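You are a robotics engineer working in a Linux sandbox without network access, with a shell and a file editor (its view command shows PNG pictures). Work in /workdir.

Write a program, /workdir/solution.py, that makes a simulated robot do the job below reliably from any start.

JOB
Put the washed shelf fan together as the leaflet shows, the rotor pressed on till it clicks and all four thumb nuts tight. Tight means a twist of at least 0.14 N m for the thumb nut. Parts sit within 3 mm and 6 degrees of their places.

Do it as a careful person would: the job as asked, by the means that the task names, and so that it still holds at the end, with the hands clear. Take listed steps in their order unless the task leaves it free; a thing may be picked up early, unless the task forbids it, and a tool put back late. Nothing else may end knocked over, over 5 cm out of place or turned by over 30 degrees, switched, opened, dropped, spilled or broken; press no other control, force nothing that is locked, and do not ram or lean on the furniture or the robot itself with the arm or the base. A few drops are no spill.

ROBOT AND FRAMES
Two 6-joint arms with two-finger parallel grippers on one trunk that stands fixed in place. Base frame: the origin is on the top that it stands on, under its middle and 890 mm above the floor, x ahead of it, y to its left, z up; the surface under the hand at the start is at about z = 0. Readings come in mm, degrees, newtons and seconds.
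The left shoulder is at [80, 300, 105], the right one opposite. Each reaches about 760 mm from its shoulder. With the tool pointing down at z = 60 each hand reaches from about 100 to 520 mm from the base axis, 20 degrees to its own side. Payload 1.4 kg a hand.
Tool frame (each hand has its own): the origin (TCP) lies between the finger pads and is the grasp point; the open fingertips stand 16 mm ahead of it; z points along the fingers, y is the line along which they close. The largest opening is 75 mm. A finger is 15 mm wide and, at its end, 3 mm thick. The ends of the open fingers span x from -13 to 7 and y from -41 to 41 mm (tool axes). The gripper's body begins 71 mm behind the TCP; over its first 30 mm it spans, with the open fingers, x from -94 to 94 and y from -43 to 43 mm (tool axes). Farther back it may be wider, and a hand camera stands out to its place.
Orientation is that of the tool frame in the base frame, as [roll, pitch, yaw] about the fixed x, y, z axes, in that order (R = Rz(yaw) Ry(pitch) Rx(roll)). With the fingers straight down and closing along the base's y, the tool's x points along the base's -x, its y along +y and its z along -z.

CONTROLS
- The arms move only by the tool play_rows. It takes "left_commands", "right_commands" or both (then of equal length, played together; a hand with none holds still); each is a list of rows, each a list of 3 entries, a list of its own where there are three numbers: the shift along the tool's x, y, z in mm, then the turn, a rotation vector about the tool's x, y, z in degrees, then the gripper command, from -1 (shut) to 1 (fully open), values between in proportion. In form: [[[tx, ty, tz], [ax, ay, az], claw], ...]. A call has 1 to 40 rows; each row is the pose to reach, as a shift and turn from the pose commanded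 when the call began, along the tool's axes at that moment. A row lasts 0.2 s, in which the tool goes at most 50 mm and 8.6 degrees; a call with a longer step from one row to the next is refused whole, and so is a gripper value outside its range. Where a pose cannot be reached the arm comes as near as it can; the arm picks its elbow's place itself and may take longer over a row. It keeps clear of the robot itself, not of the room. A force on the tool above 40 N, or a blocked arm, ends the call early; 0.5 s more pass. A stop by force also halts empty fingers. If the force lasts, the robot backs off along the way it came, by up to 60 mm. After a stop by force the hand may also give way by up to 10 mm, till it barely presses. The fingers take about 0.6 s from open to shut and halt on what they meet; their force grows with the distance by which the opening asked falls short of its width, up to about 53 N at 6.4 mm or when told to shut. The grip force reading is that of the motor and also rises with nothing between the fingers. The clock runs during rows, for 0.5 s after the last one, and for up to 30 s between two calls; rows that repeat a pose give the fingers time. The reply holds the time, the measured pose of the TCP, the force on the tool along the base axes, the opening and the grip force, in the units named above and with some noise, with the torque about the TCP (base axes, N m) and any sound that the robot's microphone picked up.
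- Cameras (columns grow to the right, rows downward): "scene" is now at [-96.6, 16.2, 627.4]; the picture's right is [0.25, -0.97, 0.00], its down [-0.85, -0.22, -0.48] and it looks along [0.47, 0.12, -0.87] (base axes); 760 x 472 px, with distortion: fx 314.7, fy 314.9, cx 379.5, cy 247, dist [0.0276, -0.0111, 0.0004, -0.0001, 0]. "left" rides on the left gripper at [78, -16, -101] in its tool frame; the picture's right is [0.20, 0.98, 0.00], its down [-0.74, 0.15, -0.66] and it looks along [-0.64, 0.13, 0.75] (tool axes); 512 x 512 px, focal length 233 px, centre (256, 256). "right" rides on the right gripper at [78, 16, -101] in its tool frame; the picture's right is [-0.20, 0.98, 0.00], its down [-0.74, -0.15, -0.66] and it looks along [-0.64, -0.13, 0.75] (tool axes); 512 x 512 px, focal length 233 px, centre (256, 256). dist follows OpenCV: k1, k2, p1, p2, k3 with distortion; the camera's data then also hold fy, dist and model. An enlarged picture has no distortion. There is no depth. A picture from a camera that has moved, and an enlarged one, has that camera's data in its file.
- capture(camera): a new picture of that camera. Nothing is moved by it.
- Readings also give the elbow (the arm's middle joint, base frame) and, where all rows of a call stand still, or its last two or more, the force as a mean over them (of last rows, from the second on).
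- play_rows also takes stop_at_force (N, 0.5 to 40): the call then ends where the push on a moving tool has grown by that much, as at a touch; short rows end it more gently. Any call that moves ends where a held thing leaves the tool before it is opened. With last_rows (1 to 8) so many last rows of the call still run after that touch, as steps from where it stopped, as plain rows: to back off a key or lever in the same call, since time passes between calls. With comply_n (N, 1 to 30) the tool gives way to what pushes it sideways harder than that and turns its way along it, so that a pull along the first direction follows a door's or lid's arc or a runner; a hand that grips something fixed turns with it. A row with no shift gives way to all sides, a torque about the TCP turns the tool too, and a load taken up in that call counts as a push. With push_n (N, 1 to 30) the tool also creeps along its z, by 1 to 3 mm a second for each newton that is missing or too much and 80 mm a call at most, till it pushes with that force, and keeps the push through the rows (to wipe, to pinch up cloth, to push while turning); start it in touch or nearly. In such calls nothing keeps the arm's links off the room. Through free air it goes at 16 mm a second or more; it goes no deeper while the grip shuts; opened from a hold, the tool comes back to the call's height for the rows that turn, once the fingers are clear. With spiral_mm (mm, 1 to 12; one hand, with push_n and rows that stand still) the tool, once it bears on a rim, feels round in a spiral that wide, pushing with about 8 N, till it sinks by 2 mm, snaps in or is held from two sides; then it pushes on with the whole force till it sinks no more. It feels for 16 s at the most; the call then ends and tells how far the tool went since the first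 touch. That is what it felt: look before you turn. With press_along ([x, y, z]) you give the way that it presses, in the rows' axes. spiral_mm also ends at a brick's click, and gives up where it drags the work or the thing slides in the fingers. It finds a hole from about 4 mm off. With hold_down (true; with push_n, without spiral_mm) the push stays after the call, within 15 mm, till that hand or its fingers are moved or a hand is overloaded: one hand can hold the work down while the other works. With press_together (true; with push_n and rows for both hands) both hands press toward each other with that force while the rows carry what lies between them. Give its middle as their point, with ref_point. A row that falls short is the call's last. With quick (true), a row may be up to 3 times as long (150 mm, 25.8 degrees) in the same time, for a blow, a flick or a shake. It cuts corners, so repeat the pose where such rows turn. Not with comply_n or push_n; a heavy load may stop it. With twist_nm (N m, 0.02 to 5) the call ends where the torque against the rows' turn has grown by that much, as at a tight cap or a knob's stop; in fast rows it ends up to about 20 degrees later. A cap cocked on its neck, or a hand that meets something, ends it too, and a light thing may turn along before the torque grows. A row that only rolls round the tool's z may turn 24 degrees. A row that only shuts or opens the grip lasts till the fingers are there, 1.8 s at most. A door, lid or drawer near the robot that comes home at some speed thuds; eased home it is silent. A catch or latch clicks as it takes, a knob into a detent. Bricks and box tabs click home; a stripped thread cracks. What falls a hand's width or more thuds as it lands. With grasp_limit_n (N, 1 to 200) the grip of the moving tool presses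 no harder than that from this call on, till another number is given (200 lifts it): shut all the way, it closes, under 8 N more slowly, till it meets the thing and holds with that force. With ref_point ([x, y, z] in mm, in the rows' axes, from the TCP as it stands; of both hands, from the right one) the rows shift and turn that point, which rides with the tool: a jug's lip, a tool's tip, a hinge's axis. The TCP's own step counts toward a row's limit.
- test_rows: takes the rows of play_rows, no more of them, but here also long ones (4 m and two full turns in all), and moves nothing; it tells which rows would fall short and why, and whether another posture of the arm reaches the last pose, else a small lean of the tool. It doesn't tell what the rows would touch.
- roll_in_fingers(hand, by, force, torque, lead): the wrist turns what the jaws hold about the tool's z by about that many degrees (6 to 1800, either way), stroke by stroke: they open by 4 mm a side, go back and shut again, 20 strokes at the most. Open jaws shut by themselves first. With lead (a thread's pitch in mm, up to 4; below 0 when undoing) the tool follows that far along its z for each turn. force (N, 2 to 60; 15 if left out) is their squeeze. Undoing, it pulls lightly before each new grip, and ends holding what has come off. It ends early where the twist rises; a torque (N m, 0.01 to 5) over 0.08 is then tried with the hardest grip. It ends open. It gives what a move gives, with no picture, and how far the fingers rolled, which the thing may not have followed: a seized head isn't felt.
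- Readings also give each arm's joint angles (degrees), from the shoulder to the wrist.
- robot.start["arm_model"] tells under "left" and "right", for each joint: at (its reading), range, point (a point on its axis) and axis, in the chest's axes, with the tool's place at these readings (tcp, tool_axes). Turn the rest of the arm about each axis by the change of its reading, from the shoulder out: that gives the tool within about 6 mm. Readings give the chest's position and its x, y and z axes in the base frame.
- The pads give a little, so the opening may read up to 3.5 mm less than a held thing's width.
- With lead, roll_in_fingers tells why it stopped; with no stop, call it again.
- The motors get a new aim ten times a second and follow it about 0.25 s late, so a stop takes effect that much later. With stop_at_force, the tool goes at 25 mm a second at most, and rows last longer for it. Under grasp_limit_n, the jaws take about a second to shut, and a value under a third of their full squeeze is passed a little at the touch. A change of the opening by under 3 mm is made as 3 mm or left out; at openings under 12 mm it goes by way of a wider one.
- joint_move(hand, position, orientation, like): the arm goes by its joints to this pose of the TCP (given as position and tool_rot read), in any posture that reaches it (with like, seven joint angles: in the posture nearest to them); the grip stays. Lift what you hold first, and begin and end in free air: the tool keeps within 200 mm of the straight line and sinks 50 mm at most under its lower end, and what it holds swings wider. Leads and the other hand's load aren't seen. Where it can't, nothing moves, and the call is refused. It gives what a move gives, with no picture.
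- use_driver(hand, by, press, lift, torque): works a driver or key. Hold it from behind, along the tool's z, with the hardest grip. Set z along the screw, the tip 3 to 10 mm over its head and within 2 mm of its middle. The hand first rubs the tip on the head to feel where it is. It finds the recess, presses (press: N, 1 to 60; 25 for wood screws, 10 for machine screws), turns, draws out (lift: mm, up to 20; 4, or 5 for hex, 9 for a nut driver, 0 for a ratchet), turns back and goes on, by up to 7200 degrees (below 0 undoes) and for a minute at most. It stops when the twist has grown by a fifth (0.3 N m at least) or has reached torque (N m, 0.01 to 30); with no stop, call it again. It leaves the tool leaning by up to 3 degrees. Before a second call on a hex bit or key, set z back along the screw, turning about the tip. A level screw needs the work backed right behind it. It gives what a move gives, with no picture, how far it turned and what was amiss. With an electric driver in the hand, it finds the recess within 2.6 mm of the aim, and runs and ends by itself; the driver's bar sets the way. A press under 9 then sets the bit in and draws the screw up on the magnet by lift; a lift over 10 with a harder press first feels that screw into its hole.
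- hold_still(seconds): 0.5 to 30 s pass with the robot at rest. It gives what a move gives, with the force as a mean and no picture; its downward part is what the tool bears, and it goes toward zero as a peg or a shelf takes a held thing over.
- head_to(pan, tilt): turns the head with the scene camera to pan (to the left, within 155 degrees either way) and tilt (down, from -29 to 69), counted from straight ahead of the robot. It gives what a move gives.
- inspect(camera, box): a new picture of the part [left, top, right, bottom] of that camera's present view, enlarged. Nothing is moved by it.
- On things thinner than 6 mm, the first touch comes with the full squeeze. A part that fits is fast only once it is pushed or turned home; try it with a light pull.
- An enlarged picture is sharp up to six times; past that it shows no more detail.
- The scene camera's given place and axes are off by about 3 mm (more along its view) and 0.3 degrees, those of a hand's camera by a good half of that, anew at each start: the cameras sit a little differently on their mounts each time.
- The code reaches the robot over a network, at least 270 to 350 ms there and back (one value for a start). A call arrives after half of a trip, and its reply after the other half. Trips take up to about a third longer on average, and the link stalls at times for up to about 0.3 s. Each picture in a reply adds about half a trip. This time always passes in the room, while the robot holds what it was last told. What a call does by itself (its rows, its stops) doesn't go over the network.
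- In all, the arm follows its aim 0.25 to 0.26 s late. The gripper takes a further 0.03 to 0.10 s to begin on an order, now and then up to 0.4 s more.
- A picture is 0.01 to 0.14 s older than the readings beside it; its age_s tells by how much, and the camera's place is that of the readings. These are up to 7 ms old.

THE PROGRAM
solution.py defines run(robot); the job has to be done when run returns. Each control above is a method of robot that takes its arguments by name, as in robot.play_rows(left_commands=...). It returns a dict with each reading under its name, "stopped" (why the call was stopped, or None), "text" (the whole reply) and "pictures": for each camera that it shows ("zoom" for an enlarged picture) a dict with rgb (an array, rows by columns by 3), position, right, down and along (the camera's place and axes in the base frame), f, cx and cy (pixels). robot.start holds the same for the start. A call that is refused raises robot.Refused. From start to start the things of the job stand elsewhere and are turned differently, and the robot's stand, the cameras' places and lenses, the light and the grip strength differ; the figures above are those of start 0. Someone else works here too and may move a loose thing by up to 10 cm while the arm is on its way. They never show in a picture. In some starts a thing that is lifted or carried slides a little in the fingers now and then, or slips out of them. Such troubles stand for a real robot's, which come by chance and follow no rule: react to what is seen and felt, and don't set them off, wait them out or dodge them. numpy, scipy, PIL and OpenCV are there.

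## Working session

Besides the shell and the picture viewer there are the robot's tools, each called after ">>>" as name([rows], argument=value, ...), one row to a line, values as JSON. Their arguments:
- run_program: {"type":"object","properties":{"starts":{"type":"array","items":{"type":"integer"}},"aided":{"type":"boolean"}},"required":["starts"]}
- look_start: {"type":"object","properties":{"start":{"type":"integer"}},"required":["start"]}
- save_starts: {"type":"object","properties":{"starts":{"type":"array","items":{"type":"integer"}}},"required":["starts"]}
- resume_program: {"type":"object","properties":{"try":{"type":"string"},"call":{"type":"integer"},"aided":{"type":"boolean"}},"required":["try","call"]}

Start 0 reads:
clock: 0.0
left_position: [398.3, 296.0, 114.5]
left_tool_rot: [-179.7, -0.6, -179.9]
left_ft_force: [-0.3, -0.2, 0.4]
left_wrist_torque: [0.0, -0.04, 0.01]
left_width: 75.0
left_gripper_force: 0.0
left_joint angles: [0.5, 25.3, 0.0, 76.1, 79.2, 89.7, 0.5]
left_elbow: [193.2, 299.0, 344.0]
right_position: [398.0, -296.0, 120.6]
right_tool_rot: [179.7, -1.6, 180.0]
right_ft_force: [-0.6, 0.5, -0.1]
right_wrist_torque: [0.02, -0.03, -0.03]
right_width: 75.0
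right_gripper_force: 0.1
right_joint angles: [0.5, 26.3, 0.0, 73.4, 81.9, 89.7, 0.5]
right_elbow: [197.0, -298.9, 342.1]
chest position: [0.2, -0.0, 104.9]
chest axes: [[1.0, 0.0, 0.0], [0.0, 1.0, 0.0], [0.0, 0.0, 1.0]]
head pan, tilt: [14.3, 61.0]
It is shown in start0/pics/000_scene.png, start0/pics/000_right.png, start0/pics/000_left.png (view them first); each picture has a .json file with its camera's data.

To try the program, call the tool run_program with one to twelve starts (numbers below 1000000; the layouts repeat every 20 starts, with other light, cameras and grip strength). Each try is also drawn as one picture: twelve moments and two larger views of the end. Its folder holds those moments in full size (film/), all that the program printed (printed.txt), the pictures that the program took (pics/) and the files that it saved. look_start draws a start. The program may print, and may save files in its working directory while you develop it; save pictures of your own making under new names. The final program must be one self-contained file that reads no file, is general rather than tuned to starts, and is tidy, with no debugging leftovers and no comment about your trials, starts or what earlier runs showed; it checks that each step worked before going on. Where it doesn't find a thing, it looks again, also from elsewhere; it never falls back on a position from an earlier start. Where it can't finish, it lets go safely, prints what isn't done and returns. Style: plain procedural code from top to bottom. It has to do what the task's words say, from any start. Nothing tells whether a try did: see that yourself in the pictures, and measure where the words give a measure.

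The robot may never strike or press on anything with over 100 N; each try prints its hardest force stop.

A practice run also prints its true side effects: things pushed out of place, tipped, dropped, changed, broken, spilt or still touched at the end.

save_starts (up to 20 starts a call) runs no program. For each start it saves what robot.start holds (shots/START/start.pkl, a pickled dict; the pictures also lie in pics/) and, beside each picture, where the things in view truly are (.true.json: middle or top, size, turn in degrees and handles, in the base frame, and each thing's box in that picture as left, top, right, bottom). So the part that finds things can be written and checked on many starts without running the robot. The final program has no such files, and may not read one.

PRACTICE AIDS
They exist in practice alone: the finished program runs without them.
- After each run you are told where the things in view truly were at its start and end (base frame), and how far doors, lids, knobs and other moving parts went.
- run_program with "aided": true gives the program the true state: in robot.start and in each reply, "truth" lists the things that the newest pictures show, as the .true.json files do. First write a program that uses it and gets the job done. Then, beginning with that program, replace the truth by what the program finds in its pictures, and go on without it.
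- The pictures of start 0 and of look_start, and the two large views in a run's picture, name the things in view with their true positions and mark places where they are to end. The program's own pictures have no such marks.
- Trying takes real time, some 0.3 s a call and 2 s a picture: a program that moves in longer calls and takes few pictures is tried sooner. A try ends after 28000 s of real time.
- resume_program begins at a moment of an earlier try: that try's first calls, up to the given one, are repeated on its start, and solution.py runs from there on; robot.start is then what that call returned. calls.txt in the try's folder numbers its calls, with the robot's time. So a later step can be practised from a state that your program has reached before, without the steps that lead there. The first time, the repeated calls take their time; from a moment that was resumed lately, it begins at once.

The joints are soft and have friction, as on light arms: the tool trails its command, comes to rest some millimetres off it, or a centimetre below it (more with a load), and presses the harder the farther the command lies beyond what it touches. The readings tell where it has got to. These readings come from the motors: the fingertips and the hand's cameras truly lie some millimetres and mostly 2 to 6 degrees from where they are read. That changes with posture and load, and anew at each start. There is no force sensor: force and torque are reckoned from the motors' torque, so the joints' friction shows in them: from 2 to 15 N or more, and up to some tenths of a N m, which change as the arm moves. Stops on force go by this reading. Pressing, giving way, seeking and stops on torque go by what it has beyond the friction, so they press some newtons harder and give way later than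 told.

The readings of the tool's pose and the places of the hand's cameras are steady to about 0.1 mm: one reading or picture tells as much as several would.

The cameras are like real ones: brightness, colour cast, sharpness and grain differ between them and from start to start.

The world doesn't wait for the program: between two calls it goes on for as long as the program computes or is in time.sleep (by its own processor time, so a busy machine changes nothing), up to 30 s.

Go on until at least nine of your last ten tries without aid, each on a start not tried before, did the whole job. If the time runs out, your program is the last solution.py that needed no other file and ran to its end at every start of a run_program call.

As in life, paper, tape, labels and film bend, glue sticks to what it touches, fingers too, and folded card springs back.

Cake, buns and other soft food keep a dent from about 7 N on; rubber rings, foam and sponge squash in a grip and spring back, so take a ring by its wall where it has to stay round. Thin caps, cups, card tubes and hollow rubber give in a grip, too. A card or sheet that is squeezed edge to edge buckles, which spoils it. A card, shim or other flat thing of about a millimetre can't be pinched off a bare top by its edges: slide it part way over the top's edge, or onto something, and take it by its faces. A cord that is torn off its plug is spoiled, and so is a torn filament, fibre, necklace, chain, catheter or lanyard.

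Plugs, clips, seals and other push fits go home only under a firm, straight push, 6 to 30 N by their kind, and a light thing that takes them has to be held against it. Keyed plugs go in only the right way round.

```bash
cd /workdir; ls -laR . | head -50; cat start0/pics/*.json; nproc; free -g; python3 -c "import cv2, scipy, numpy, sys; print(cv2.__version__, scipy.__version__, numpy.__version__, sys.version)"
```

```text
.:
total 16
drwxr-xr-x  4 agent agent 4096 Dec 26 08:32 .
drwxr-xr-x 22 root  root  4096 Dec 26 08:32 ..
drwxr-xr-x  2 agent agent 4096 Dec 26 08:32 pics
drwxr-xr-x  3 agent agent 4096 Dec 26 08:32 start0

./pics:
total 8
drwxr-xr-x 2 agent agent 4096 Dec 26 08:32 .
drwxr-xr-x 4 agent agent 4096 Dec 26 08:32 ..

./start0:
total 12
drwxr-xr-x 3 agent agent 4096 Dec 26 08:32 .
drwxr-xr-x 4 agent agent 4096 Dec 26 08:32 ..
drwxr-xr-x 2 agent agent 4096 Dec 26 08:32 pics

./start0/pics:
total 1284
drwxr-xr-x 2 agent agent   4096 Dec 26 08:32 .
drwxr-xr-x 3 agent agent   4096 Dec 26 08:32 ..
-rw-r--r-- 1 agent agent    192 Jan  1  1970 000_left.json
-rw-r--r-- 1 agent agent 417280 Jan  1  1970 000_left.png
-rw-r--r-- 1 agent agent    197 Jan  1  1970 000_right.json
-rw-r--r-- 1 agent agent 369977 Jan  1  1970 000_right.png
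-rw-r--r-- 1 agent agent    272 Jan  1  1970 000_scene.json
-rw-r--r-- 1 agent agent 503775 Jan  1  1970 000_scene.png
{"position": [322.6, 280.1, 216.4], "right": [-0.2037, 0.979, -0.0015], "down": [0.745, 0.156, 0.6486], "along": [0.6352, 0.131, -0.7612], "f": 233.4, "cx": 256.0, "cy": 256.0, "age_s": 0.044}{"position": [323.1, -280.7, 223.4], "right": [0.2031, 0.9792, 0.0007], "down": [0.7565, -0.1574, 0.6348], "along": [0.6217, -0.1284, -0.7726], "f": 233.4, "cx": 256.0, "cy": 256.0, "age_s": 0.029}{"position": [-96.6, 16.2, 627.4], "right": [0.2472, -0.969, 0.0], "down": [-0.8475, -0.2162, -0.4847], "along": [0.4697, 0.1198, -0.8747], "f": 314.7, "cx": 379.5, "cy": 247.0, "fy": 314.9, "dist": [0.0276, -0.0111, 0.0004, -0.0001, 0], "model": "radial", "age_s": 0.024}2
               total        used        free      shared  buff/cache   available
Mem:               3           0           3           0           0           3
Swap:              0           0           0
4.12.0 1.16.1 2.3.5 3.13.15 (main, Aug  5 2026, 12:25:43) [GCC 15.3.0]
```

View /workdir/start0/pics/000_scene.png

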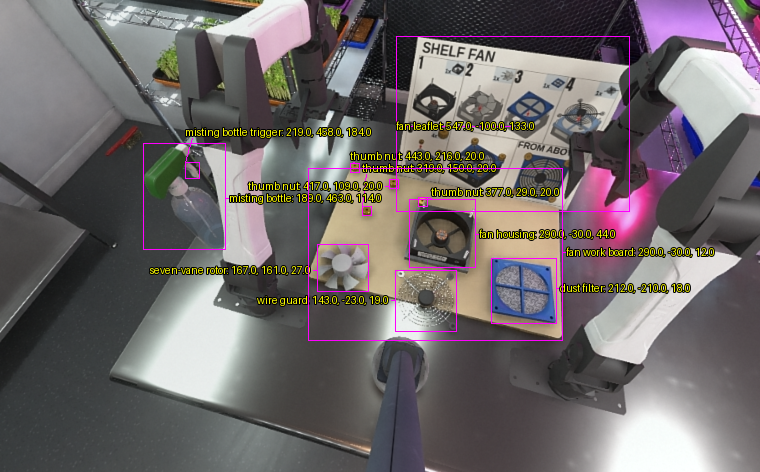

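View /workdir/start0/pics/000_right.png

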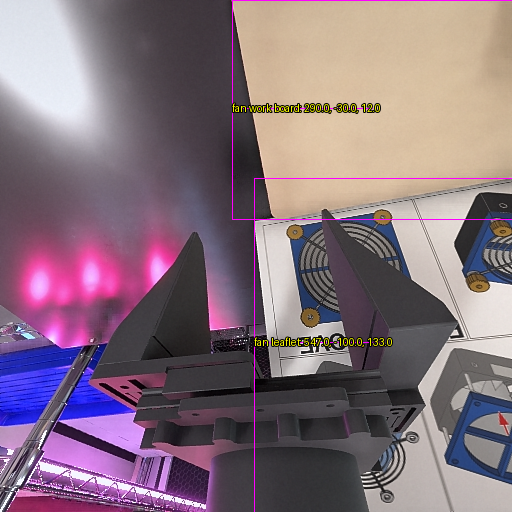

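View /workdir/start0/pics/000_left.png

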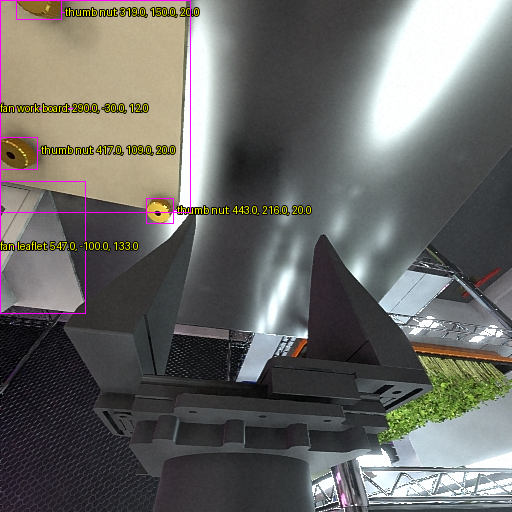

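>>> save_starts(starts=[0,1,2,3,4,5,6,7,8,9,10,11,12,13,14,15,16,17,18,19])

```text
shots/0: start.pkl, pics/000_scene.true.json, pics/000_right.true.json, pics/000_left.true.json
shots/1: start.pkl, pics/000_scene.true.json, pics/000_right.true.json, pics/000_left.true.json
shots/2: start.pkl, pics/000_scene.true.json, pics/000_right.true.json, pics/000_left.true.json
shots/3: start.pkl, pics/000_scene.true.json, pics/000_right.true.json, pics/000_left.true.json
shots/4: start.pkl, pics/000_scene.true.json, pics/000_right.true.json, pics/000_left.true.json
shots/5: start.pkl, pics/000_scene.true.json, pics/000_right.true.json, pics/000_left.true.json
shots/6: start.pkl, pics/000_scene.true.json, pics/000_right.true.json, pics/000_left.true.json
shots/7: start.pkl, pics/000_scene.true.json, pics/000_right.true.json, pics/000_left.true.json
shots/8: start.pkl, pics/000_scene.true.json, pics/000_right.true.json, pics/000_left.true.json
shots/9: start.pkl, pics/000_scene.true.json, pics/000_right.true.json, pics/000_left.true.json
shots/10: start.pkl, pics/000_scene.true.json, pics/000_right.true.json, pics/000_left.true.json
shots/11: start.pkl, pics/000_scene.true.json, pics/000_right.true.json, pics/000_left.true.json
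shots/12: start.pkl, pics/000_scene.true.json, pics/000_right.true.json, pics/000_left.true.json
shots/13: start.pkl, pics/000_scene.true.json, pics/000_right.true.json, pics/000_left.true.json
shots/14: start.pkl, pics/000_scene.true.json, pics/000_right.true.json, pics/000_left.true.json
shots/15: start.pkl, pics/000_scene.true.json, pics/000_right.true.json, pics/000_left.true.json
shots/16: start.pkl, pics/000_scene.true.json, pics/000_right.true.json, pics/000_left.true.json
shots/17: start.pkl, pics/000_scene.true.json, pics/000_right.true.json, pics/000_left.true.json
shots/18: start.pkl, pics/000_scene.true.json, pics/000_right.true.json, pics/000_left.true.json
shots/19: start.pkl, pics/000_scene.true.json, pics/000_right.true.json, pics/000_left.true.json
```

```bash
cd /workdir; ls -R shots/0; cat shots/0/pics/000_scene.true.json; echo; python3 -c "
import pickle, numpy as np
s=pickle.load(open('shots/0/start.pkl','rb'))
for k,v in s.items():
    if k=='pictures':
        for c,p in v.items(): print(c,{a:(b.shape if a=='rgb' else b) for a,b in p.items()})
    else: print(k,':',v)
"
```

```text
shots/0:
pics
start.pkl

shots/0/pics:
000_left.json
000_left.png
000_left.true.json
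000_right.json
000_right.png
000_right.true.json
000_scene.json
000_scene.png
000_scene.true.json
{"time_s": 0.0, "things": [{"name": "dust filter", "centre": [212.0, -210.0, 18.0], "size": [121.0, 121.0, 11.0], "yaw": -86.0, "tilt": 0, "foot_top_z": [12.0, 23.0], "box": [491, 258, 556, 323]}, {"name": "wire guard", "centre": [143.0, -23.0, 19.0], "size": [120.0, 120.0, 17.0], "yaw": 101.0, "tilt": 1, "foot_top_z": [10.0, 29.0], "box": [395, 270, 456, 331]}, {"name": "seven-vane rotor", "centre": [167.0, 161.0, 27.0], "size": [108.0, 107.0, 30.0], "yaw": 45.0, "tilt": 0, "foot_top_z": [12.0, 42.0], "box": [317, 244, 368, 291]}, {"name": "thumb nut", "centre": [319.0, 150.0, 20.0], "size": [20.0, 20.0, 15.0], "yaw": -132.0, "tilt": 0, "foot_top_z": [12.0, 27.0], "box": [362, 206, 371, 215]}, {"name": "thumb nut", "centre": [443.0, 216.0, 20.0], "size": [20.0, 20.0, 15.0], "yaw": -31.0, "tilt": 0, "foot_top_z": [12.0, 27.0], "box": [350, 163, 359, 172]}, {"name": "thumb nut", "centre": [377.0, 29.0, 20.0], "size": [20.0, 20.0, 15.0], "yaw": -171.0, "tilt": 0, "foot_top_z": [12.0, 27.0], "box": [418, 197, 427, 206]}, {"name": "thumb nut", "centre": [417.0, 109.0, 20.0], "size": [20.0, 20.0, 15.0], "yaw": -126.0, "tilt": 0, "foot_top_z": [12.0, 27.0], "box": [389, 179, 398, 188]}, {"name": "fan leaflet", "centre": [547.0, -100.0, 133.0], "size": [420.0, 193.0, 265.0], "yaw": -90.0, "tilt": 0, "foot_top_z": [0.0, 265.0], "box": [396, 36, 629, 211]}, {"name": "misting bottle trigger", "centre": [219.0, 458.0, 184.0], "handles": [[225.0, 457.0, 179.0]], "moves": "turns", "axis": [0.17, 0.98, 0.0], "pivot": [214.0, 459.0, 203.0], "now": -0.0, "shut_open": [0.0, 20.0], "box": [185, 162, 199, 178]}, {"name": "misting bottle", "centre": [189.0, 463.0, 114.0], "size": [98.0, 72.0, 229.0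], "yaw": 170.0, "tilt": 0, "foot_top_z": [0.0, 229.0], "box": [143, 143, 225, 249]}, {"name": "fan housing", "centre": [290.0, -30.0, 44.0], "size": [120.0, 120.0, 64.0], "yaw": -90.0, "tilt": 0, "foot_top_z": [12.0, 76.0], "box": [409, 199, 475, 267]}, {"name": "fan work board", "centre": [290.0, -30.0, 12.0], "size": [520.0, 320.0, 24.0], "yaw": -90.0, "tilt": 0, "foot_top_z": [0.0, 24.0], "box": [308, 168, 562, 340]}]}
stopped : None
text : clock: 0.0
left_position: [398.3, 296.0, 114.5]
left_tool_rot: [-179.7, -0.6, -179.9]
left_ft_force: [-0.3, -0.2, 0.4]
left_wrist_torque: [0.0, -0.04, 0.01]
left_width: 75.0
left_gripper_force: 0.0
left_joint angles: [0.5, 25.3, 0.0, 76.1, 79.2, 89.7, 0.5]
left_elbow: [193.2, 299.0, 344.0]
right_position: [398.0, -296.0, 120.6]
right_tool_rot: [179.7, -1.6, 180.0]
right_ft_force: [-0.6, 0.5, -0.1]
right_wrist_torque: [0.02, -0.03, -0.03]
right_width: 75.0
right_gripper_force: 0.1
right_joint angles: [0.5, 26.3, 0.0, 73.4, 81.9, 89.7, 0.5]
right_elbow: [197.0, -298.9, 342.1]
chest position: [0.2, -0.0, 104.9]
chest axes: [[1.0, 0.0, 0.0], [0.0, 1.0, 0.0], [0.0, 0.0, 1.0]]
head pan, tilt: [14.3, 61.0]
clock : 0.0
left_position : [398.3, 296.0, 114.5]
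left_tool_rot : [-179.7, -0.6, -179.9]
left_ft_force : [-0.3, -0.2, 0.4]
left_wrist_torque : [0.0, -0.04, 0.01]
left_width : 75.0
left_gripper_force : 0.0
left_joint angles : [0.5, 25.3, 0.0, 76.1, 79.2, 89.7, 0.5]
left_elbow : [193.2, 299.0, 344.0]
right_position : [398.0, -296.0, 120.6]
right_tool_rot : [179.7, -1.6, 180.0]
right_ft_force : [-0.6, 0.5, -0.1]
right_wrist_torque : [0.02, -0.03, -0.03]
right_width : 75.0
right_gripper_force : 0.1
right_joint angles : [0.5, 26.3, 0.0, 73.4, 81.9, 89.7, 0.5]
right_elbow : [197.0, -298.9, 342.1]
chest position : [0.2, -0.0, 104.9]
chest axes : [[1.0, 0.0, 0.0], [0.0, 1.0, 0.0], [0.0, 0.0, 1.0]]
head pan, tilt : [14.3, 61.0]
scene {'position': array([-96.6,  16.2, 627.4]), 'right': array([ 0.2472, -0.969 ,  0.    ]), 'down': array([-0.8475, -0.2162, -0.4847]), 'along': array([ 0.4697,  0.1198, -0.8747]), 'f': 314.7, 'cx': 379.5, 'cy': 247.0, 'fy': 314.9, 'dist': array([ 0.0276, -0.0111,  0.0004, -0.0001,  0.    ]), 'model': 'radial', 'age_s': 0.024, 'rgb': (472, 760, 3)}
right {'position': array([ 323.1, -280.7,  223.4]), 'right': array([2.031e-01, 9.792e-01, 7.000e-04]), 'down': array([ 0.7565, -0.1574,  0.6348]), 'along': array([ 0.6217, -0.1284, -0.7726]), 'f': 233.4, 'cx': 256.0, 'cy': 256.0, 'age_s': 0.029, 'rgb': (512, 512, 3)}
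left {'position': array([322.6, 280.1, 216.4]), 'right': array([-0.2037,  0.979 , -0.0015]), 'down': array([0.745 , 0.156 , 0.6486]), 'along': array([ 0.6352,  0.131 , -0.7612]), 'f': 233.4, 'cx': 256.0, 'cy': 256.0, 'age_s': 0.044, 'rgb': (512, 512, 3)}
arm_model : {'left': {'at': [0.49, 25.29, 0.0, 76.11, 79.19, 89.71, 0.54], 'range': [[-148.0, 173.0], [-88.0, 118.0], [0.0, 0.0], [2.0, 175.0], [-88.0, 88.0], [2.0, 178.0], [-118.0, 118.0]], 'point': [[60.0, 300.0, -40.9], [80.0, 299.8, 0.0], [80.0, 299.8, 0.0], [192.8, 298.8, 238.7], [444.8, 296.7, 249.1], [483.5, 296.4, 174.7], [443.6, 296.5, 139.9]], 'axis': [[0.0, 0.0, -1.0], [0.0086, 1.0, 0.0], [0.0, 0.0, 0.0], [0.0086, 1.0, 0.0], [0.0086, 1.0, 0.0], [0.9999, -0.0086, -0.0103], [0.0104, 0.005, 0.9999]], 'slides': [False, False, False, False, False, False, False], 'tcp': [398.3, 295.8, 9.3], 'tool_axes': [[-0.9999, -0.0009, 0.0104], [-0.0009, 1.0, -0.005], [-0.0104, -0.005, -0.9999]]}, 'right': {'at': [0.48, 26.27, 0.0, 73.43, 81.89, 89.69, 0.48], 'range': [[-148.0, 173.0], [-88.0, 118.0], [0.0, 0.0], [2.0, 175.0], [-88.0, 88.0], [2.0, 178.0], [-118.0, 118.0]], 'point': [[60.0, -300.0, -40.9], [80.0, -299.8, 0.0], [80.0, -299.8, 0.0], [196.8, -298.8, 236.8], [448.4, -296.7, 254.6], [485.9, -296.4, 179.6], [445.4, -296.6, 145.4]], 'axis': [[0.0, 0.0, 1.0], [-0.0084, 1.0, 0.0], [0.0, 0.0, 0.0], [-0.0084, 1.0, 0.0], [-0.0084, 1.0, 0.0], [-0.9996, -0.0084, 0.0278], [-0.0279, 0.0052, -0.9996]], 'slides': [False, False, False, False, False, False, False], 'tcp': [397.8, -295.9, 15.6], 'tool_axes': [[-0.9996, 0.0, 0.0279], [0.0002, 1.0, 0.0052], [-0.0279, 0.0052, -0.9996]]}}
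```

```bash
cd /workdir; python3 -c "
import json
for s in range(20):
    t=json.load(open(f'shots/{s}/pics/000_scene.true.json'))['things']
    print('---',s)
    for x in t:
        if 'size' in x: print('  ',x['name'],x['centre'],x['size'],x['yaw'],x['tilt'],x['foot_top_z'])
"
python3 -c "
from PIL import Image
ims=[Image.open(f'/workdir/shots/{s}/pics/000_scene.png') for s in range(20)]
for k in range(0,20,6):
    sub=ims[k:k+6]
    W=Image.new('RGB',(760*2,472*3))
    for i,im in enumerate(sub): W.paste(im,((i%2)*760,(i//2)*472))
    W.save(f'/tmp/m{k}.png')
print([im.size for im in ims])
"
```

```text
--- 0
   dust filter [212.0, -210.0, 18.0] [121.0, 121.0, 11.0] -86.0 0 [12.0, 23.0]
   wire guard [143.0, -23.0, 19.0] [120.0, 120.0, 17.0] 101.0 1 [10.0, 29.0]
   seven-vane rotor [167.0, 161.0, 27.0] [108.0, 107.0, 30.0] 45.0 0 [12.0, 42.0]
   thumb nut [319.0, 150.0, 20.0] [20.0, 20.0, 15.0] -132.0 0 [12.0, 27.0]
   thumb nut [443.0, 216.0, 20.0] [20.0, 20.0, 15.0] -31.0 0 [12.0, 27.0]
   thumb nut [377.0, 29.0, 20.0] [20.0, 20.0, 15.0] -171.0 0 [12.0, 27.0]
   thumb nut [417.0, 109.0, 20.0] [20.0, 20.0, 15.0] -126.0 0 [12.0, 27.0]
   fan leaflet [547.0, -100.0, 133.0] [420.0, 193.0, 265.0] -90.0 0 [0.0, 265.0]
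   misting bottle [189.0, 463.0, 114.0] [98.0, 72.0, 229.0] 170.0 0 [0.0, 229.0]
   fan housing [290.0, -30.0, 44.0] [120.0, 120.0, 64.0] -90.0 0 [12.0, 76.0]
   fan work board [290.0, -30.0, 12.0] [520.0, 320.0, 24.0] -90.0 0 [0.0, 24.0]
--- 1
   dust filter [219.0, -383.0, 18.0] [121.0, 121.0, 11.0] 34.0 0 [12.0, 23.0]
   wire guard [422.0, -310.0, 20.0] [120.0, 120.0, 17.0] -95.0 0 [12.0, 28.0]
   seven-vane rotor [325.0, 138.0, 25.0] [108.0, 107.0, 30.0] -172.0 14 [-4.0, 55.0]
   thumb nut [493.0, 85.0, 20.0] [20.0, 20.0, 15.0] 104.0 0 [12.0, 27.0]
   thumb nut [196.0, -77.0, 20.0] [20.0, 20.0, 15.0] -117.0 0 [12.0, 27.0]
   thumb nut [164.0, 9.0, 10.0] [20.0, 20.0, 15.0] -90.0 90 [-3.0, 22.0]
   thumb nut [464.0, -36.0, 20.0] [20.0, 20.0, 15.0] -81.0 0 [12.0, 27.0]
   misting bottle [239.0, 363.0, 114.0] [98.0, 72.0, 229.0] 170.0 0 [0.0, 229.0]
   fan housing [340.0, -130.0, 44.0] [120.0, 120.0, 64.0] -90.0 0 [12.0, 76.0]
   fan work board [340.0, -130.0, 12.0] [520.0, 320.0, 24.0] -90.0 0 [0.0, 24.0]
   fan leaflet [597.0, -200.0, 133.0] [420.0, 193.0, 265.0] -90.0 0 [0.0, 265.0]
--- 2
   dust filter [224.0, -198.0, 18.0] [121.0, 121.0, 11.0] 145.0 0 [12.0, 23.0]
   wire guard [422.0, -210.0, 20.0] [120.0, 120.0, 17.0] -95.0 0 [12.0, 28.0]
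   seven-vane rotor [294.0, 224.0, 27.0] [108.0, 107.0, 30.0] 148.0 0 [12.0, 42.0]
   thumb nut [533.0, 180.0, 8.0] [20.0, 20.0, 15.0] 46.0 0 [0.0, 15.0]
   thumb nut [206.0, 69.0, 20.0] [20.0, 20.0, 15.0] 142.0 0 [12.0, 27.0]
   thumb nut [420.0, 260.0, 8.0] [20.0, 20.0, 15.0] -15.0 180 [0.0, 15.0]
   thumb nut [397.0, 160.0, 20.0] [20.0, 20.0, 15.0] -45.0 0 [12.0, 27.0]
   misting bottle [239.0, 463.0, 114.0] [98.0, 72.0, 229.0] 170.0 0 [0.0, 229.0]
   fan leaflet [597.0, -100.0, 133.0] [420.0, 193.0, 265.0] -90.0 0 [0.0, 265.0]
   fan housing [340.0, -30.0, 44.0] [120.0, 120.0, 64.0] -90.0 0 [12.0, 76.0]
   fan work board [340.0, -30.0, 12.0] [520.0, 320.0, 24.0] -90.0 0 [0.0, 24.0]
--- 3
   dust filter [174.0, -146.0, 17.0] [121.0, 121.0, 11.0] -93.0 10 [0.0, 33.0]
   wire guard [415.0, -150.0, 20.0] [120.0, 120.0, 17.0] 95.0 0 [11.0, 28.0]
   seven-vane rotor [184.0, 78.0, 27.0] [108.0, 107.0, 30.0] -84.0 0 [12.0, 42.0]
   thumb nut [444.0, 57.0, 20.0] [20.0, 20.0, 15.0] 176.0 0 [12.0, 27.0]
   thumb nut [194.0, 198.0, 20.0] [20.0, 20.0, 15.0] -169.0 0 [12.0, 27.0]
   thumb nut [352.0, 278.0, 20.0] [20.0, 20.0, 15.0] 5.0 0 [12.0, 27.0]
   thumb nut [292.0, 303.0, 20.0] [20.0, 20.0, 15.0] -85.0 0 [12.0, 27.0]
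   fan housing [340.0, 70.0, 44.0] [120.0, 120.0, 64.0] -90.0 0 [12.0, 76.0]
   fan work board [340.0, 70.0, 12.0] [520.0, 320.0, 24.0] -90.0 0 [0.0, 24.0]
   misting bottle [239.0, 563.0, 114.0] [98.0, 72.0, 229.0] 170.0 0 [0.0, 229.0]
   fan leaflet [597.0, 0.0, 133.0] [420.0, 193.0, 265.0] -90.0 0 [0.0, 265.0]
--- 4
   dust filter [194.0, -132.0, 18.0] [121.0, 121.0, 11.0] -27.0 0 [12.0, 23.0]
   wire guard [422.0, -110.0, 20.0] [120.0, 120.0, 17.0] -95.0 0 [12.0, 28.0]
   seven-vane rotor [171.0, 186.0, 25.0] [108.0, 107.0, 30.0] -78.0 14 [-4.0, 55.0]
   thumb nut [359.0, 188.0, 20.0] [20.0, 20.0, 15.0] 78.0 0 [12.0, 27.0]
   thumb nut [203.0, 70.0, 20.0] [20.0, 20.0, 15.0] 154.0 0 [12.0, 27.0]
   thumb nut [408.0, 189.0, 20.0] [20.0, 20.0, 15.0] 16.0 0 [12.0, 27.0]
   thumb nut [457.0, 119.0, 20.0] [20.0, 20.0, 15.0] -32.0 0 [12.0, 27.0]
   fan housing [340.0, 70.0, 44.0] [120.0, 120.0, 64.0] -90.0 0 [12.0, 76.0]
   fan work board [340.0, 70.0, 12.0] [520.0, 320.0, 24.0] -90.0 0 [0.0, 24.0]
   misting bottle [239.0, 563.0, 114.0] [98.0, 72.0, 229.0] 170.0 0 [0.0, 229.0]
   fan leaflet [597.0, 0.0, 133.0] [420.0, 193.0, 265.0] -90.0 0 [0.0, 265.0]
--- 5
   dust filter [187.0, -233.0, 18.0] [121.0, 121.0, 11.0] -7.0 0 [12.0, 23.0]
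   wire guard [391.0, -260.0, 20.0] [120.0, 120.0, 17.0] 169.0 0 [11.0, 28.0]
   seven-vane rotor [191.0, 109.0, 27.0] [108.0, 107.0, 30.0] 123.0 0 [12.0, 42.0]
   thumb nut [450.0, 174.0, 20.0] [20.0, 20.0, 15.0] -148.0 0 [12.0, 27.0]
   thumb nut [400.0, 227.0, 20.0] [20.0, 20.0, 15.0] 93.0 0 [12.0, 27.0]
   thumb nut [241.0, -12.0, 20.0] [20.0, 20.0, 15.0] 74.0 0 [12.0, 27.0]
   thumb nut [450.0, 1.0, 20.0] [20.0, 20.0, 15.0] 154.0 0 [12.0, 27.0]
   misting bottle [239.0, 463.0, 114.0] [98.0, 72.0, 229.0] 170.0 0 [0.0, 229.0]
   fan leaflet [597.0, -100.0, 133.0] [420.0, 193.0, 265.0] -90.0 0 [0.0, 265.0]
   fan housing [340.0, -30.0, 44.0] [120.0, 120.0, 64.0] -90.0 0 [12.0, 76.0]
   fan work board [340.0, -30.0, 12.0] [520.0, 320.0, 24.0] -90.0 0 [0.0, 24.0]
--- 6
   dust filter [246.0, -230.0, 18.0] [121.0, 121.0, 11.0] -52.0 0 [12.0, 23.0]
   wire guard [416.0, -175.0, 20.0] [120.0, 120.0, 17.0] 178.0 0 [12.0, 28.0]
   seven-vane rotor [191.0, 165.0, 27.0] [108.0, 107.0, 30.0] -110.0 0 [12.0, 42.0]
   thumb nut [222.0, -49.0, 20.0] [20.0, 20.0, 15.0] 31.0 0 [12.0, 27.0]
   thumb nut [563.0, 154.0, 10.0] [20.0, 20.0, 15.0] -15.0 90 [-1.0, 21.0]
   thumb nut [254.0, 49.0, 20.0] [20.0, 20.0, 15.0] -174.0 0 [12.0, 27.0]
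   thumb nut [371.0, 85.0, 20.0] [20.0, 20.0, 15.0] 75.0 0 [12.0, 27.0]
   misting bottle [239.0, 463.0, 114.0] [98.0, 72.0, 229.0] 170.0 0 [0.0, 229.0]
   fan leaflet [597.0, -100.0, 133.0] [420.0, 193.0, 265.0] -90.0 0 [0.0, 265.0]
   fan housing [340.0, -30.0, 44.0] [120.0, 120.0, 64.0] -90.0 0 [12.0, 76.0]
   fan work board [340.0, -30.0, 12.0] [520.0, 320.0, 24.0] -90.0 0 [0.0, 24.0]
--- 7
   dust filter [213.0, -200.0, 18.0] [121.0, 121.0, 11.0] 108.0 0 [12.0, 23.0]
   wire guard [382.0, -244.0, 20.0] [120.0, 120.0, 17.0] 105.0 0 [12.0, 28.0]
   seven-vane rotor [283.0, 196.0, 27.0] [108.0, 107.0, 30.0] 97.0 0 [12.0, 42.0]
   thumb nut [194.0, 157.0, 20.0] [20.0, 20.0, 15.0] -5.0 0 [12.0, 27.0]
   thumb nut [254.0, 0.0, 20.0] [20.0, 20.0, 15.0] 59.0 0 [12.0, 27.0]
   thumb nut [472.0, -81.0, 20.0] [20.0, 20.0, 15.0] -23.0 0 [12.0, 27.0]
   thumb nut [429.0, 150.0, 20.0] [20.0, 20.0, 15.0] 152.0 0 [12.0, 27.0]
   misting bottle [239.0, 463.0, 114.0] [98.0, 72.0, 229.0] 170.0 0 [0.0, 229.0]
   fan leaflet [597.0, -100.0, 133.0] [420.0, 193.0, 265.0] -90.0 0 [0.0, 265.0]
   fan housing [340.0, -30.0, 44.0] [120.0, 120.0, 64.0] -90.0 0 [12.0, 76.0]
   fan work board [340.0, -30.0, 12.0] [520.0, 320.0, 24.0] -90.0 0 [0.0, 24.0]
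--- 8
   dust filter [128.0, -119.0, 17.0] [121.0, 121.0, 11.0] -16.0 9 [0.0, 35.0]
   wire guard [372.0, -160.0, 20.0] [120.0, 120.0, 17.0] -95.0 0 [12.0, 28.0]
   seven-vane rotor [154.0, 67.0, 27.0] [108.0, 107.0, 30.0] -80.0 0 [12.0, 42.0]
   thumb nut [180.0, 206.0, 20.0] [20.0, 20.0, 15.0] 125.0 0 [12.0, 27.0]
   thumb nut [396.0, 237.0, 20.0] [20.0, 20.0, 15.0] 16.0 0 [12.0, 27.0]
   thumb nut [423.0, 42.0, 20.0] [20.0, 20.0, 15.0] 169.0 0 [12.0, 27.0]
   thumb nut [264.0, 218.0, 20.0] [20.0, 20.0, 15.0] 177.0 0 [12.0, 27.0]
   fan leaflet [547.0, -50.0, 133.0] [420.0, 193.0, 265.0] -90.0 0 [0.0, 265.0]
   fan housing [290.0, 20.0, 44.0] [120.0, 120.0, 64.0] -90.0 0 [12.0, 76.0]
   misting bottle [189.0, 513.0, 114.0] [98.0, 72.0, 229.0] 170.0 0 [0.0, 229.0]
   fan work board [290.0, 20.0, 12.0] [520.0, 320.0, 24.0] -90.0 0 [0.0, 24.0]
--- 9
   dust filter [204.0, -109.0, 18.0] [121.0, 121.0, 11.0] 119.0 0 [12.0, 23.0]
   wire guard [383.0, -140.0, 20.0] [120.0, 120.0, 17.0] -23.0 0 [12.0, 28.0]
   seven-vane rotor [204.0, 141.0, 27.0] [108.0, 107.0, 30.0] -101.0 0 [12.0, 42.0]
   thumb nut [376.0, 187.0, 20.0] [20.0, 20.0, 15.0] -109.0 0 [12.0, 27.0]
   thumb nut [457.0, 9.0, 20.0] [20.0, 20.0, 15.0] -167.0 0 [12.0, 27.0]
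   thumb nut [382.0, 305.0, 20.0] [20.0, 20.0, 15.0] -47.0 0 [12.0, 27.0]
   thumb nut [297.0, 263.0, 20.0] [20.0, 20.0, 15.0] 39.0 0 [12.0, 27.0]
   fan housing [340.0, 70.0, 44.0] [120.0, 120.0, 64.0] -90.0 0 [12.0, 76.0]
   fan work board [340.0, 70.0, 12.0] [520.0, 320.0, 24.0] -90.0 0 [0.0, 24.0]
   misting bottle [239.0, 563.0, 114.0] [98.0, 72.0, 229.0] 170.0 0 [0.0, 229.0]
   fan leaflet [597.0, 0.0, 133.0] [420.0, 193.0, 265.0] -90.0 0 [0.0, 265.0]
--- 10
   dust filter [244.0, -247.0, 18.0] [121.0, 121.0, 11.0] -147.0 0 [12.0, 23.0]
   wire guard [422.0, -210.0, 20.0] [120.0, 120.0, 17.0] -95.0 0 [12.0, 28.0]
   seven-vane rotor [173.0, 134.0, 26.0] [108.0, 107.0, 30.0] 151.0 16 [-8.0, 59.0]
   thumb nut [298.0, 90.0, 20.0] [20.0, 20.0, 15.0] 169.0 0 [12.0, 27.0]
   thumb nut [478.0, 227.0, 20.0] [20.0, 20.0, 15.0] -175.0 0 [12.0, 27.0]
   thumb nut [246.0, -66.0, 20.0] [20.0, 20.0, 15.0] -120.0 0 [12.0, 27.0]
   thumb nut [376.0, 70.0, 20.0] [20.0, 20.0, 15.0] 12.0 0 [12.0, 27.0]
   misting bottle [239.0, 463.0, 114.0] [98.0, 72.0, 229.0] 170.0 0 [0.0, 229.0]
   fan leaflet [597.0, -100.0, 133.0] [420.0, 193.0, 265.0] -90.0 0 [0.0, 265.0]
   fan housing [340.0, -30.0, 44.0] [120.0, 120.0, 64.0] -90.0 0 [12.0, 76.0]
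   fan work board [340.0, -30.0, 12.0] [520.0, 320.0, 24.0] -90.0 0 [0.0, 24.0]
--- 11
   dust filter [181.0, -125.0, 18.0] [121.0, 121.0, 11.0] 5.0 0 [12.0, 23.0]
   wire guard [344.0, -124.0, 20.0] [120.0, 120.0, 17.0] 162.0 0 [12.0, 28.0]
   seven-vane rotor [301.0, 266.0, 27.0] [108.0, 107.0, 30.0] 21.0 0 [12.0, 42.0]
   thumb nut [148.0, 0.0, 8.0] [20.0, 20.0, 15.0] -9.0 180 [0.0, 15.0]
   thumb nut [190.0, 136.0, 20.0] [20.0, 20.0, 15.0] 64.0 0 [12.0, 27.0]
   thumb nut [247.0, 171.0, 20.0] [20.0, 20.0, 15.0] 21.0 0 [12.0, 27.0]
   thumb nut [447.0, 322.0, 20.0] [20.0, 20.0, 15.0] 91.0 0 [12.0, 27.0]
   fan housing [340.0, 70.0, 44.0] [120.0, 120.0, 64.0] -90.0 0 [12.0, 76.0]
   fan work board [340.0, 70.0, 12.0] [520.0, 320.0, 24.0] -90.0 0 [0.0, 24.0]
   misting bottle [239.0, 563.0, 114.0] [98.0, 72.0, 229.0] 170.0 0 [0.0, 229.0]
   fan leaflet [597.0, 0.0, 133.0] [420.0, 193.0, 265.0] -90.0 0 [0.0, 265.0]
--- 12
   dust filter [212.0, -380.0, 18.0] [121.0, 121.0, 11.0] 129.0 0 [12.0, 23.0]
   wire guard [401.0, -363.0, 20.0] [120.0, 120.0, 17.0] -129.0 0 [12.0, 28.0]
   seven-vane rotor [237.0, 103.0, 27.0] [108.0, 107.0, 30.0] 20.0 0 [12.0, 42.0]
   thumb nut [539.0, 102.0, 8.0] [20.0, 20.0, 15.0] -170.0 180 [0.0, 15.0]
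   thumb nut [199.0, -10.0, 20.0] [20.0, 20.0, 15.0] -30.0 0 [12.0, 27.0]
   thumb nut [336.0, 38.0, 20.0] [20.0, 20.0, 15.0] -14.0 0 [12.0, 27.0]
   thumb nut [201.0, -59.0, 20.0] [20.0, 20.0, 15.0] -93.0 0 [12.0, 27.0]
   misting bottle [239.0, 363.0, 114.0] [98.0, 72.0, 229.0] 170.0 0 [0.0, 229.0]
   fan housing [340.0, -130.0, 44.0] [120.0, 120.0, 64.0] -90.0 0 [12.0, 76.0]
   fan work board [340.0, -130.0, 12.0] [520.0, 320.0, 24.0] -90.0 0 [0.0, 24.0]
   fan leaflet [597.0, -200.0, 133.0] [420.0, 193.0, 265.0] -90.0 0 [0.0, 265.0]
--- 13
   dust filter [198.0, -160.0, 18.0] [121.0, 121.0, 11.0] 81.0 0 [12.0, 23.0]
   wire guard [407.0, -385.0, 19.0] [120.0, 120.0, 17.0] 5.0 1 [9.0, 29.0]
   seven-vane rotor [212.0, 114.0, 27.0] [108.0, 107.0, 30.0] -115.0 0 [12.0, 42.0]
   thumb nut [181.0, -65.0, 20.0] [20.0, 20.0, 15.0] 13.0 0 [12.0, 27.0]
   thumb nut [231.0, -57.0, 20.0] [20.0, 20.0, 15.0] -98.0 0 [12.0, 27.0]
   thumb nut [451.0, -157.0, 20.0] [20.0, 20.0, 15.0] -69.0 0 [12.0, 27.0]
   thumb nut [363.0, -1.0, 20.0] [20.0, 20.0, 15.0] -67.0 0 [12.0, 27.0]
   misting bottle [239.0, 363.0, 114.0] [98.0, 72.0, 229.0] 170.0 0 [0.0, 229.0]
   fan housing [340.0, -130.0, 44.0] [120.0, 120.0, 64.0] -90.0 0 [12.0, 76.0]
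   fan work board [340.0, -130.0, 12.0] [520.0, 320.0, 24.0] -90.0 0 [0.0, 24.0]
   fan leaflet [597.0, -200.0, 133.0] [420.0, 193.0, 265.0] -90.0 0 [0.0, 265.0]
--- 14
   dust filter [220.0, -162.0, 18.0] [121.0, 121.0, 11.0] 55.0 0 [12.0, 23.0]
   wire guard [422.0, -110.0, 20.0] [120.0, 120.0, 17.0] -95.0 0 [12.0, 28.0]
   seven-vane rotor [203.0, 207.0, 27.0] [108.0, 107.0, 30.0] 13.0 0 [12.0, 42.0]
   thumb nut [451.0, 270.0, 20.0] [20.0, 20.0, 15.0] 58.0 0 [12.0, 27.0]
   thumb nut [414.0, 160.0, 20.0] [20.0, 20.0, 15.0] -94.0 0 [12.0, 27.0]
   thumb nut [493.0, 277.0, 20.0] [20.0, 20.0, 15.0] -46.0 0 [12.0, 27.0]
   thumb nut [384.0, 295.0, 20.0] [20.0, 20.0, 15.0] 77.0 0 [12.0, 27.0]
   fan housing [340.0, 70.0, 44.0] [120.0, 120.0, 64.0] -90.0 0 [12.0, 76.0]
   fan work board [340.0, 70.0, 12.0] [520.0, 320.0, 24.0] -90.0 0 [0.0, 24.0]
   misting bottle [239.0, 563.0, 114.0] [98.0, 72.0, 229.0] 170.0 0 [0.0, 229.0]
   fan leaflet [597.0, 0.0, 133.0] [420.0, 193.0, 265.0] -90.0 0 [0.0, 265.0]
--- 15
   dust filter [228.0, -215.0, 18.0] [121.0, 121.0, 11.0] -22.0 0 [12.0, 23.0]
   wire guard [408.0, -227.0, 20.0] [120.0, 120.0, 17.0] -104.0 0 [12.0, 28.0]
   seven-vane rotor [227.0, 206.0, 27.0] [108.0, 107.0, 30.0] -50.0 0 [12.0, 42.0]
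   thumb nut [225.0, 40.0, 20.0] [20.0, 20.0, 15.0] -60.0 0 [12.0, 27.0]
   thumb nut [237.0, -13.0, 20.0] [20.0, 20.0, 15.0] -167.0 0 [12.0, 27.0]
   thumb nut [365.0, 221.0, 20.0] [20.0, 20.0, 15.0] 145.0 0 [12.0, 27.0]
   thumb nut [290.0, 95.0, 20.0] [20.0, 20.0, 15.0] -122.0 0 [12.0, 27.0]
   misting bottle [239.0, 463.0, 114.0] [98.0, 72.0, 229.0] 170.0 0 [0.0, 229.0]
   fan leaflet [597.0, -100.0, 133.0] [420.0, 193.0, 265.0] -90.0 0 [0.0, 265.0]
   fan housing [340.0, -30.0, 44.0] [120.0, 120.0, 64.0] -90.0 0 [12.0, 76.0]
   fan work board [340.0, -30.0, 12.0] [520.0, 320.0, 24.0] -90.0 0 [0.0, 24.0]
--- 16
   dust filter [232.0, -185.0, 18.0] [121.0, 121.0, 11.0] -165.0 0 [12.0, 23.0]
   wire guard [422.0, -210.0, 20.0] [120.0, 120.0, 17.0] -95.0 0 [12.0, 28.0]
   seven-vane rotor [280.0, 195.0, 27.0] [108.0, 107.0, 30.0] 139.0 0 [12.0, 42.0]
   thumb nut [249.0, 21.0, 20.0] [20.0, 20.0, 15.0] -159.0 0 [12.0, 27.0]
   thumb nut [186.0, 63.0, 20.0] [20.0, 20.0, 15.0] 70.0 0 [12.0, 27.0]
   thumb nut [245.0, -50.0, 20.0] [20.0, 20.0, 15.0] 175.0 0 [12.0, 27.0]
   thumb nut [518.0, 187.0, 10.0] [20.0, 20.0, 15.0] -86.0 90 [-5.0, 24.0]
   misting bottle [239.0, 463.0, 114.0] [98.0, 72.0, 229.0] 170.0 0 [0.0, 229.0]
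   fan leaflet [597.0, -100.0, 133.0] [420.0, 193.0, 265.0] -90.0 0 [0.0, 265.0]
   fan housing [340.0, -30.0, 44.0] [120.0, 120.0, 64.0] -90.0 0 [12.0, 76.0]
   fan work board [340.0, -30.0, 12.0] [520.0, 320.0, 24.0] -90.0 0 [0.0, 24.0]
--- 17
   dust filter [235.0, -255.0, 18.0] [121.0, 121.0, 11.0] 39.0 0 [12.0, 23.0]
   wire guard [422.0, -210.0, 20.0] [120.0, 120.0, 17.0] -95.0 0 [12.0, 28.0]
   seven-vane rotor [299.0, 133.0, 27.0] [108.0, 107.0, 30.0] 89.0 0 [12.0, 42.0]
   thumb nut [193.0, -90.0, 20.0] [20.0, 20.0, 15.0] 100.0 0 [12.0, 27.0]
   thumb nut [150.0, 140.0, 8.0] [20.0, 20.0, 15.0] -106.0 180 [0.0, 15.0]
   thumb nut [196.0, 57.0, 20.0] [20.0, 20.0, 15.0] 168.0 0 [12.0, 27.0]
   thumb nut [195.0, 9.0, 20.0] [20.0, 20.0, 15.0] 26.0 0 [12.0, 27.0]
   misting bottle [239.0, 463.0, 114.0] [98.0, 72.0, 229.0] 170.0 0 [0.0, 229.0]
   fan leaflet [597.0, -100.0, 133.0] [420.0, 193.0, 265.0] -90.0 0 [0.0, 265.0]
   fan housing [340.0, -30.0, 44.0] [120.0, 120.0, 64.0] -90.0 0 [12.0, 76.0]
   fan work board [340.0, -30.0, 12.0] [520.0, 320.0, 24.0] -90.0 0 [0.0, 24.0]
--- 18
   dust filter [174.0, -89.0, 17.0] [121.0, 121.0, 11.0] 92.0 10 [0.0, 33.0]
   wire guard [216.0, -331.0, 20.0] [120.0, 120.0, 17.0] 117.0 0 [11.0, 28.0]
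   seven-vane rotor [288.0, 137.0, 26.0] [108.0, 107.0, 30.0] -71.0 14 [-6.0, 57.0]
   thumb nut [486.0, 119.0, 20.0] [20.0, 20.0, 15.0] 143.0 0 [12.0, 27.0]
   thumb nut [430.0, 128.0, 20.0] [20.0, 20.0, 15.0] -134.0 0 [12.0, 27.0]
   thumb nut [306.0, -219.0, 20.0] [20.0, 20.0, 15.0] 78.0 0 [12.0, 27.0]
   thumb nut [458.0, -107.0, 20.0] [20.0, 20.0, 15.0] 126.0 0 [12.0, 27.0]
   misting bottle [239.0, 363.0, 114.0] [98.0, 72.0, 229.0] 170.0 0 [0.0, 229.0]
   fan housing [340.0, -130.0, 44.0] [120.0, 120.0, 64.0] -90.0 0 [12.0, 76.0]
   fan work board [340.0, -130.0, 12.0] [520.0, 320.0, 24.0] -90.0 0 [0.0, 24.0]
   fan leaflet [597.0, -200.0, 133.0] [420.0, 193.0, 265.0] -90.0 0 [0.0, 265.0]
--- 19
   dust filter [230.0, -209.0, 18.0] [121.0, 121.0, 11.0] -127.0 0 [12.0, 23.0]
   wire guard [422.0, -210.0, 20.0] [120.0, 120.0, 17.0] -95.0 0 [12.0, 28.0]
   seven-vane rotor [360.0, 194.0, 27.0] [108.0, 107.0, 30.0] -20.0 0 [12.0, 42.0]
   thumb nut [426.0, 74.0, 20.0] [20.0, 20.0, 15.0] 10.0 0 [12.0, 27.0]
   thumb nut [454.0, 225.0, 20.0] [20.0, 20.0, 15.0] -95.0 0 [12.0, 27.0]
   thumb nut [250.0, 51.0, 20.0] [20.0, 20.0, 15.0] -79.0 0 [12.0, 27.0]
   thumb nut [464.0, 122.0, 20.0] [20.0, 20.0, 15.0] -168.0 0 [12.0, 27.0]
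   misting bottle [239.0, 463.0, 114.0] [98.0, 72.0, 229.0] 170.0 0 [0.0, 229.0]
   fan leaflet [597.0, -100.0, 133.0] [420.0, 193.0, 265.0] -90.0 0 [0.0, 265.0]
   fan housing [340.0, -30.0, 44.0] [120.0, 120.0, 64.0] -90.0 0 [12.0, 76.0]
   fan work board [340.0, -30.0, 12.0] [520.0, 320.0, 24.0] -90.0 0 [0.0, 24.0]
[(760, 472), (760, 472), (760, 472), (760, 472), (760, 472), (760, 472), (760, 472), (760, 472), (760, 472), (760, 472), (760, 472), (760, 472), (760, 472), (760, 472), (760, 472), (760, 472), (760, 472), (760, 472), (760, 472), (760, 472)]
```

View /tmp/m0.png

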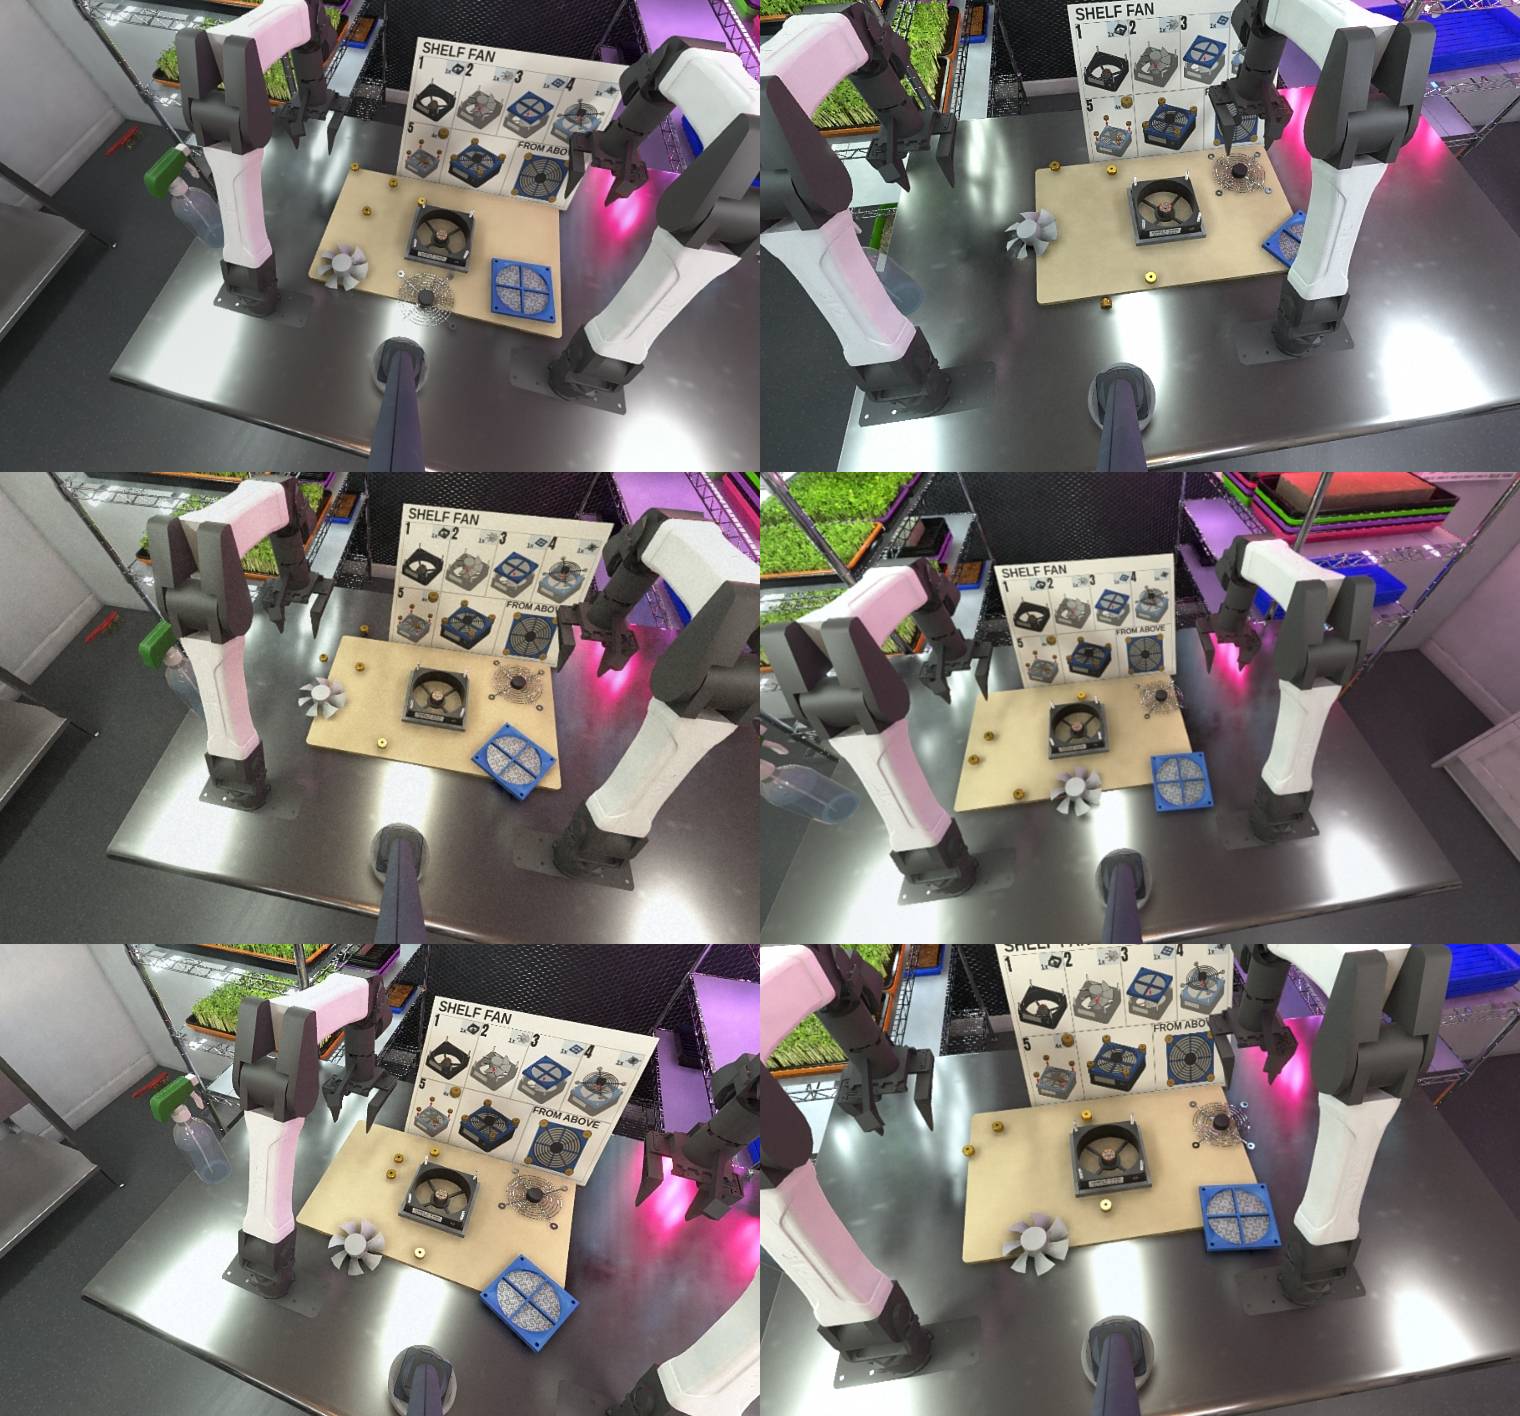

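```bash
cd /workdir; cat > solution.py <<'EOF'
import numpy as np
def run(robot):
    T = robot.start["truth"]
    print(T)
    print(dir(robot))
    for t in (T if isinstance(T, list) else T["things"]):
        print(t)
    boxes = [[380,20,640,220],[400,45,520,135],[500,55,620,145],[390,110,510,200],[490,120,600,210],
             [400,190,485,275],[305,230,385,305],[385,260,465,340],[485,250,565,330],[345,155,435,220]]
    for b in boxes:
        r = robot.inspect(camera="scene", box=b)
        print(r["text"]); print({k:(v.shape if k=='rgb' else v) for k,v in r["pictures"]["zoom"].items()})
    print(r.keys())
EOF
```

```text
(no output)
```

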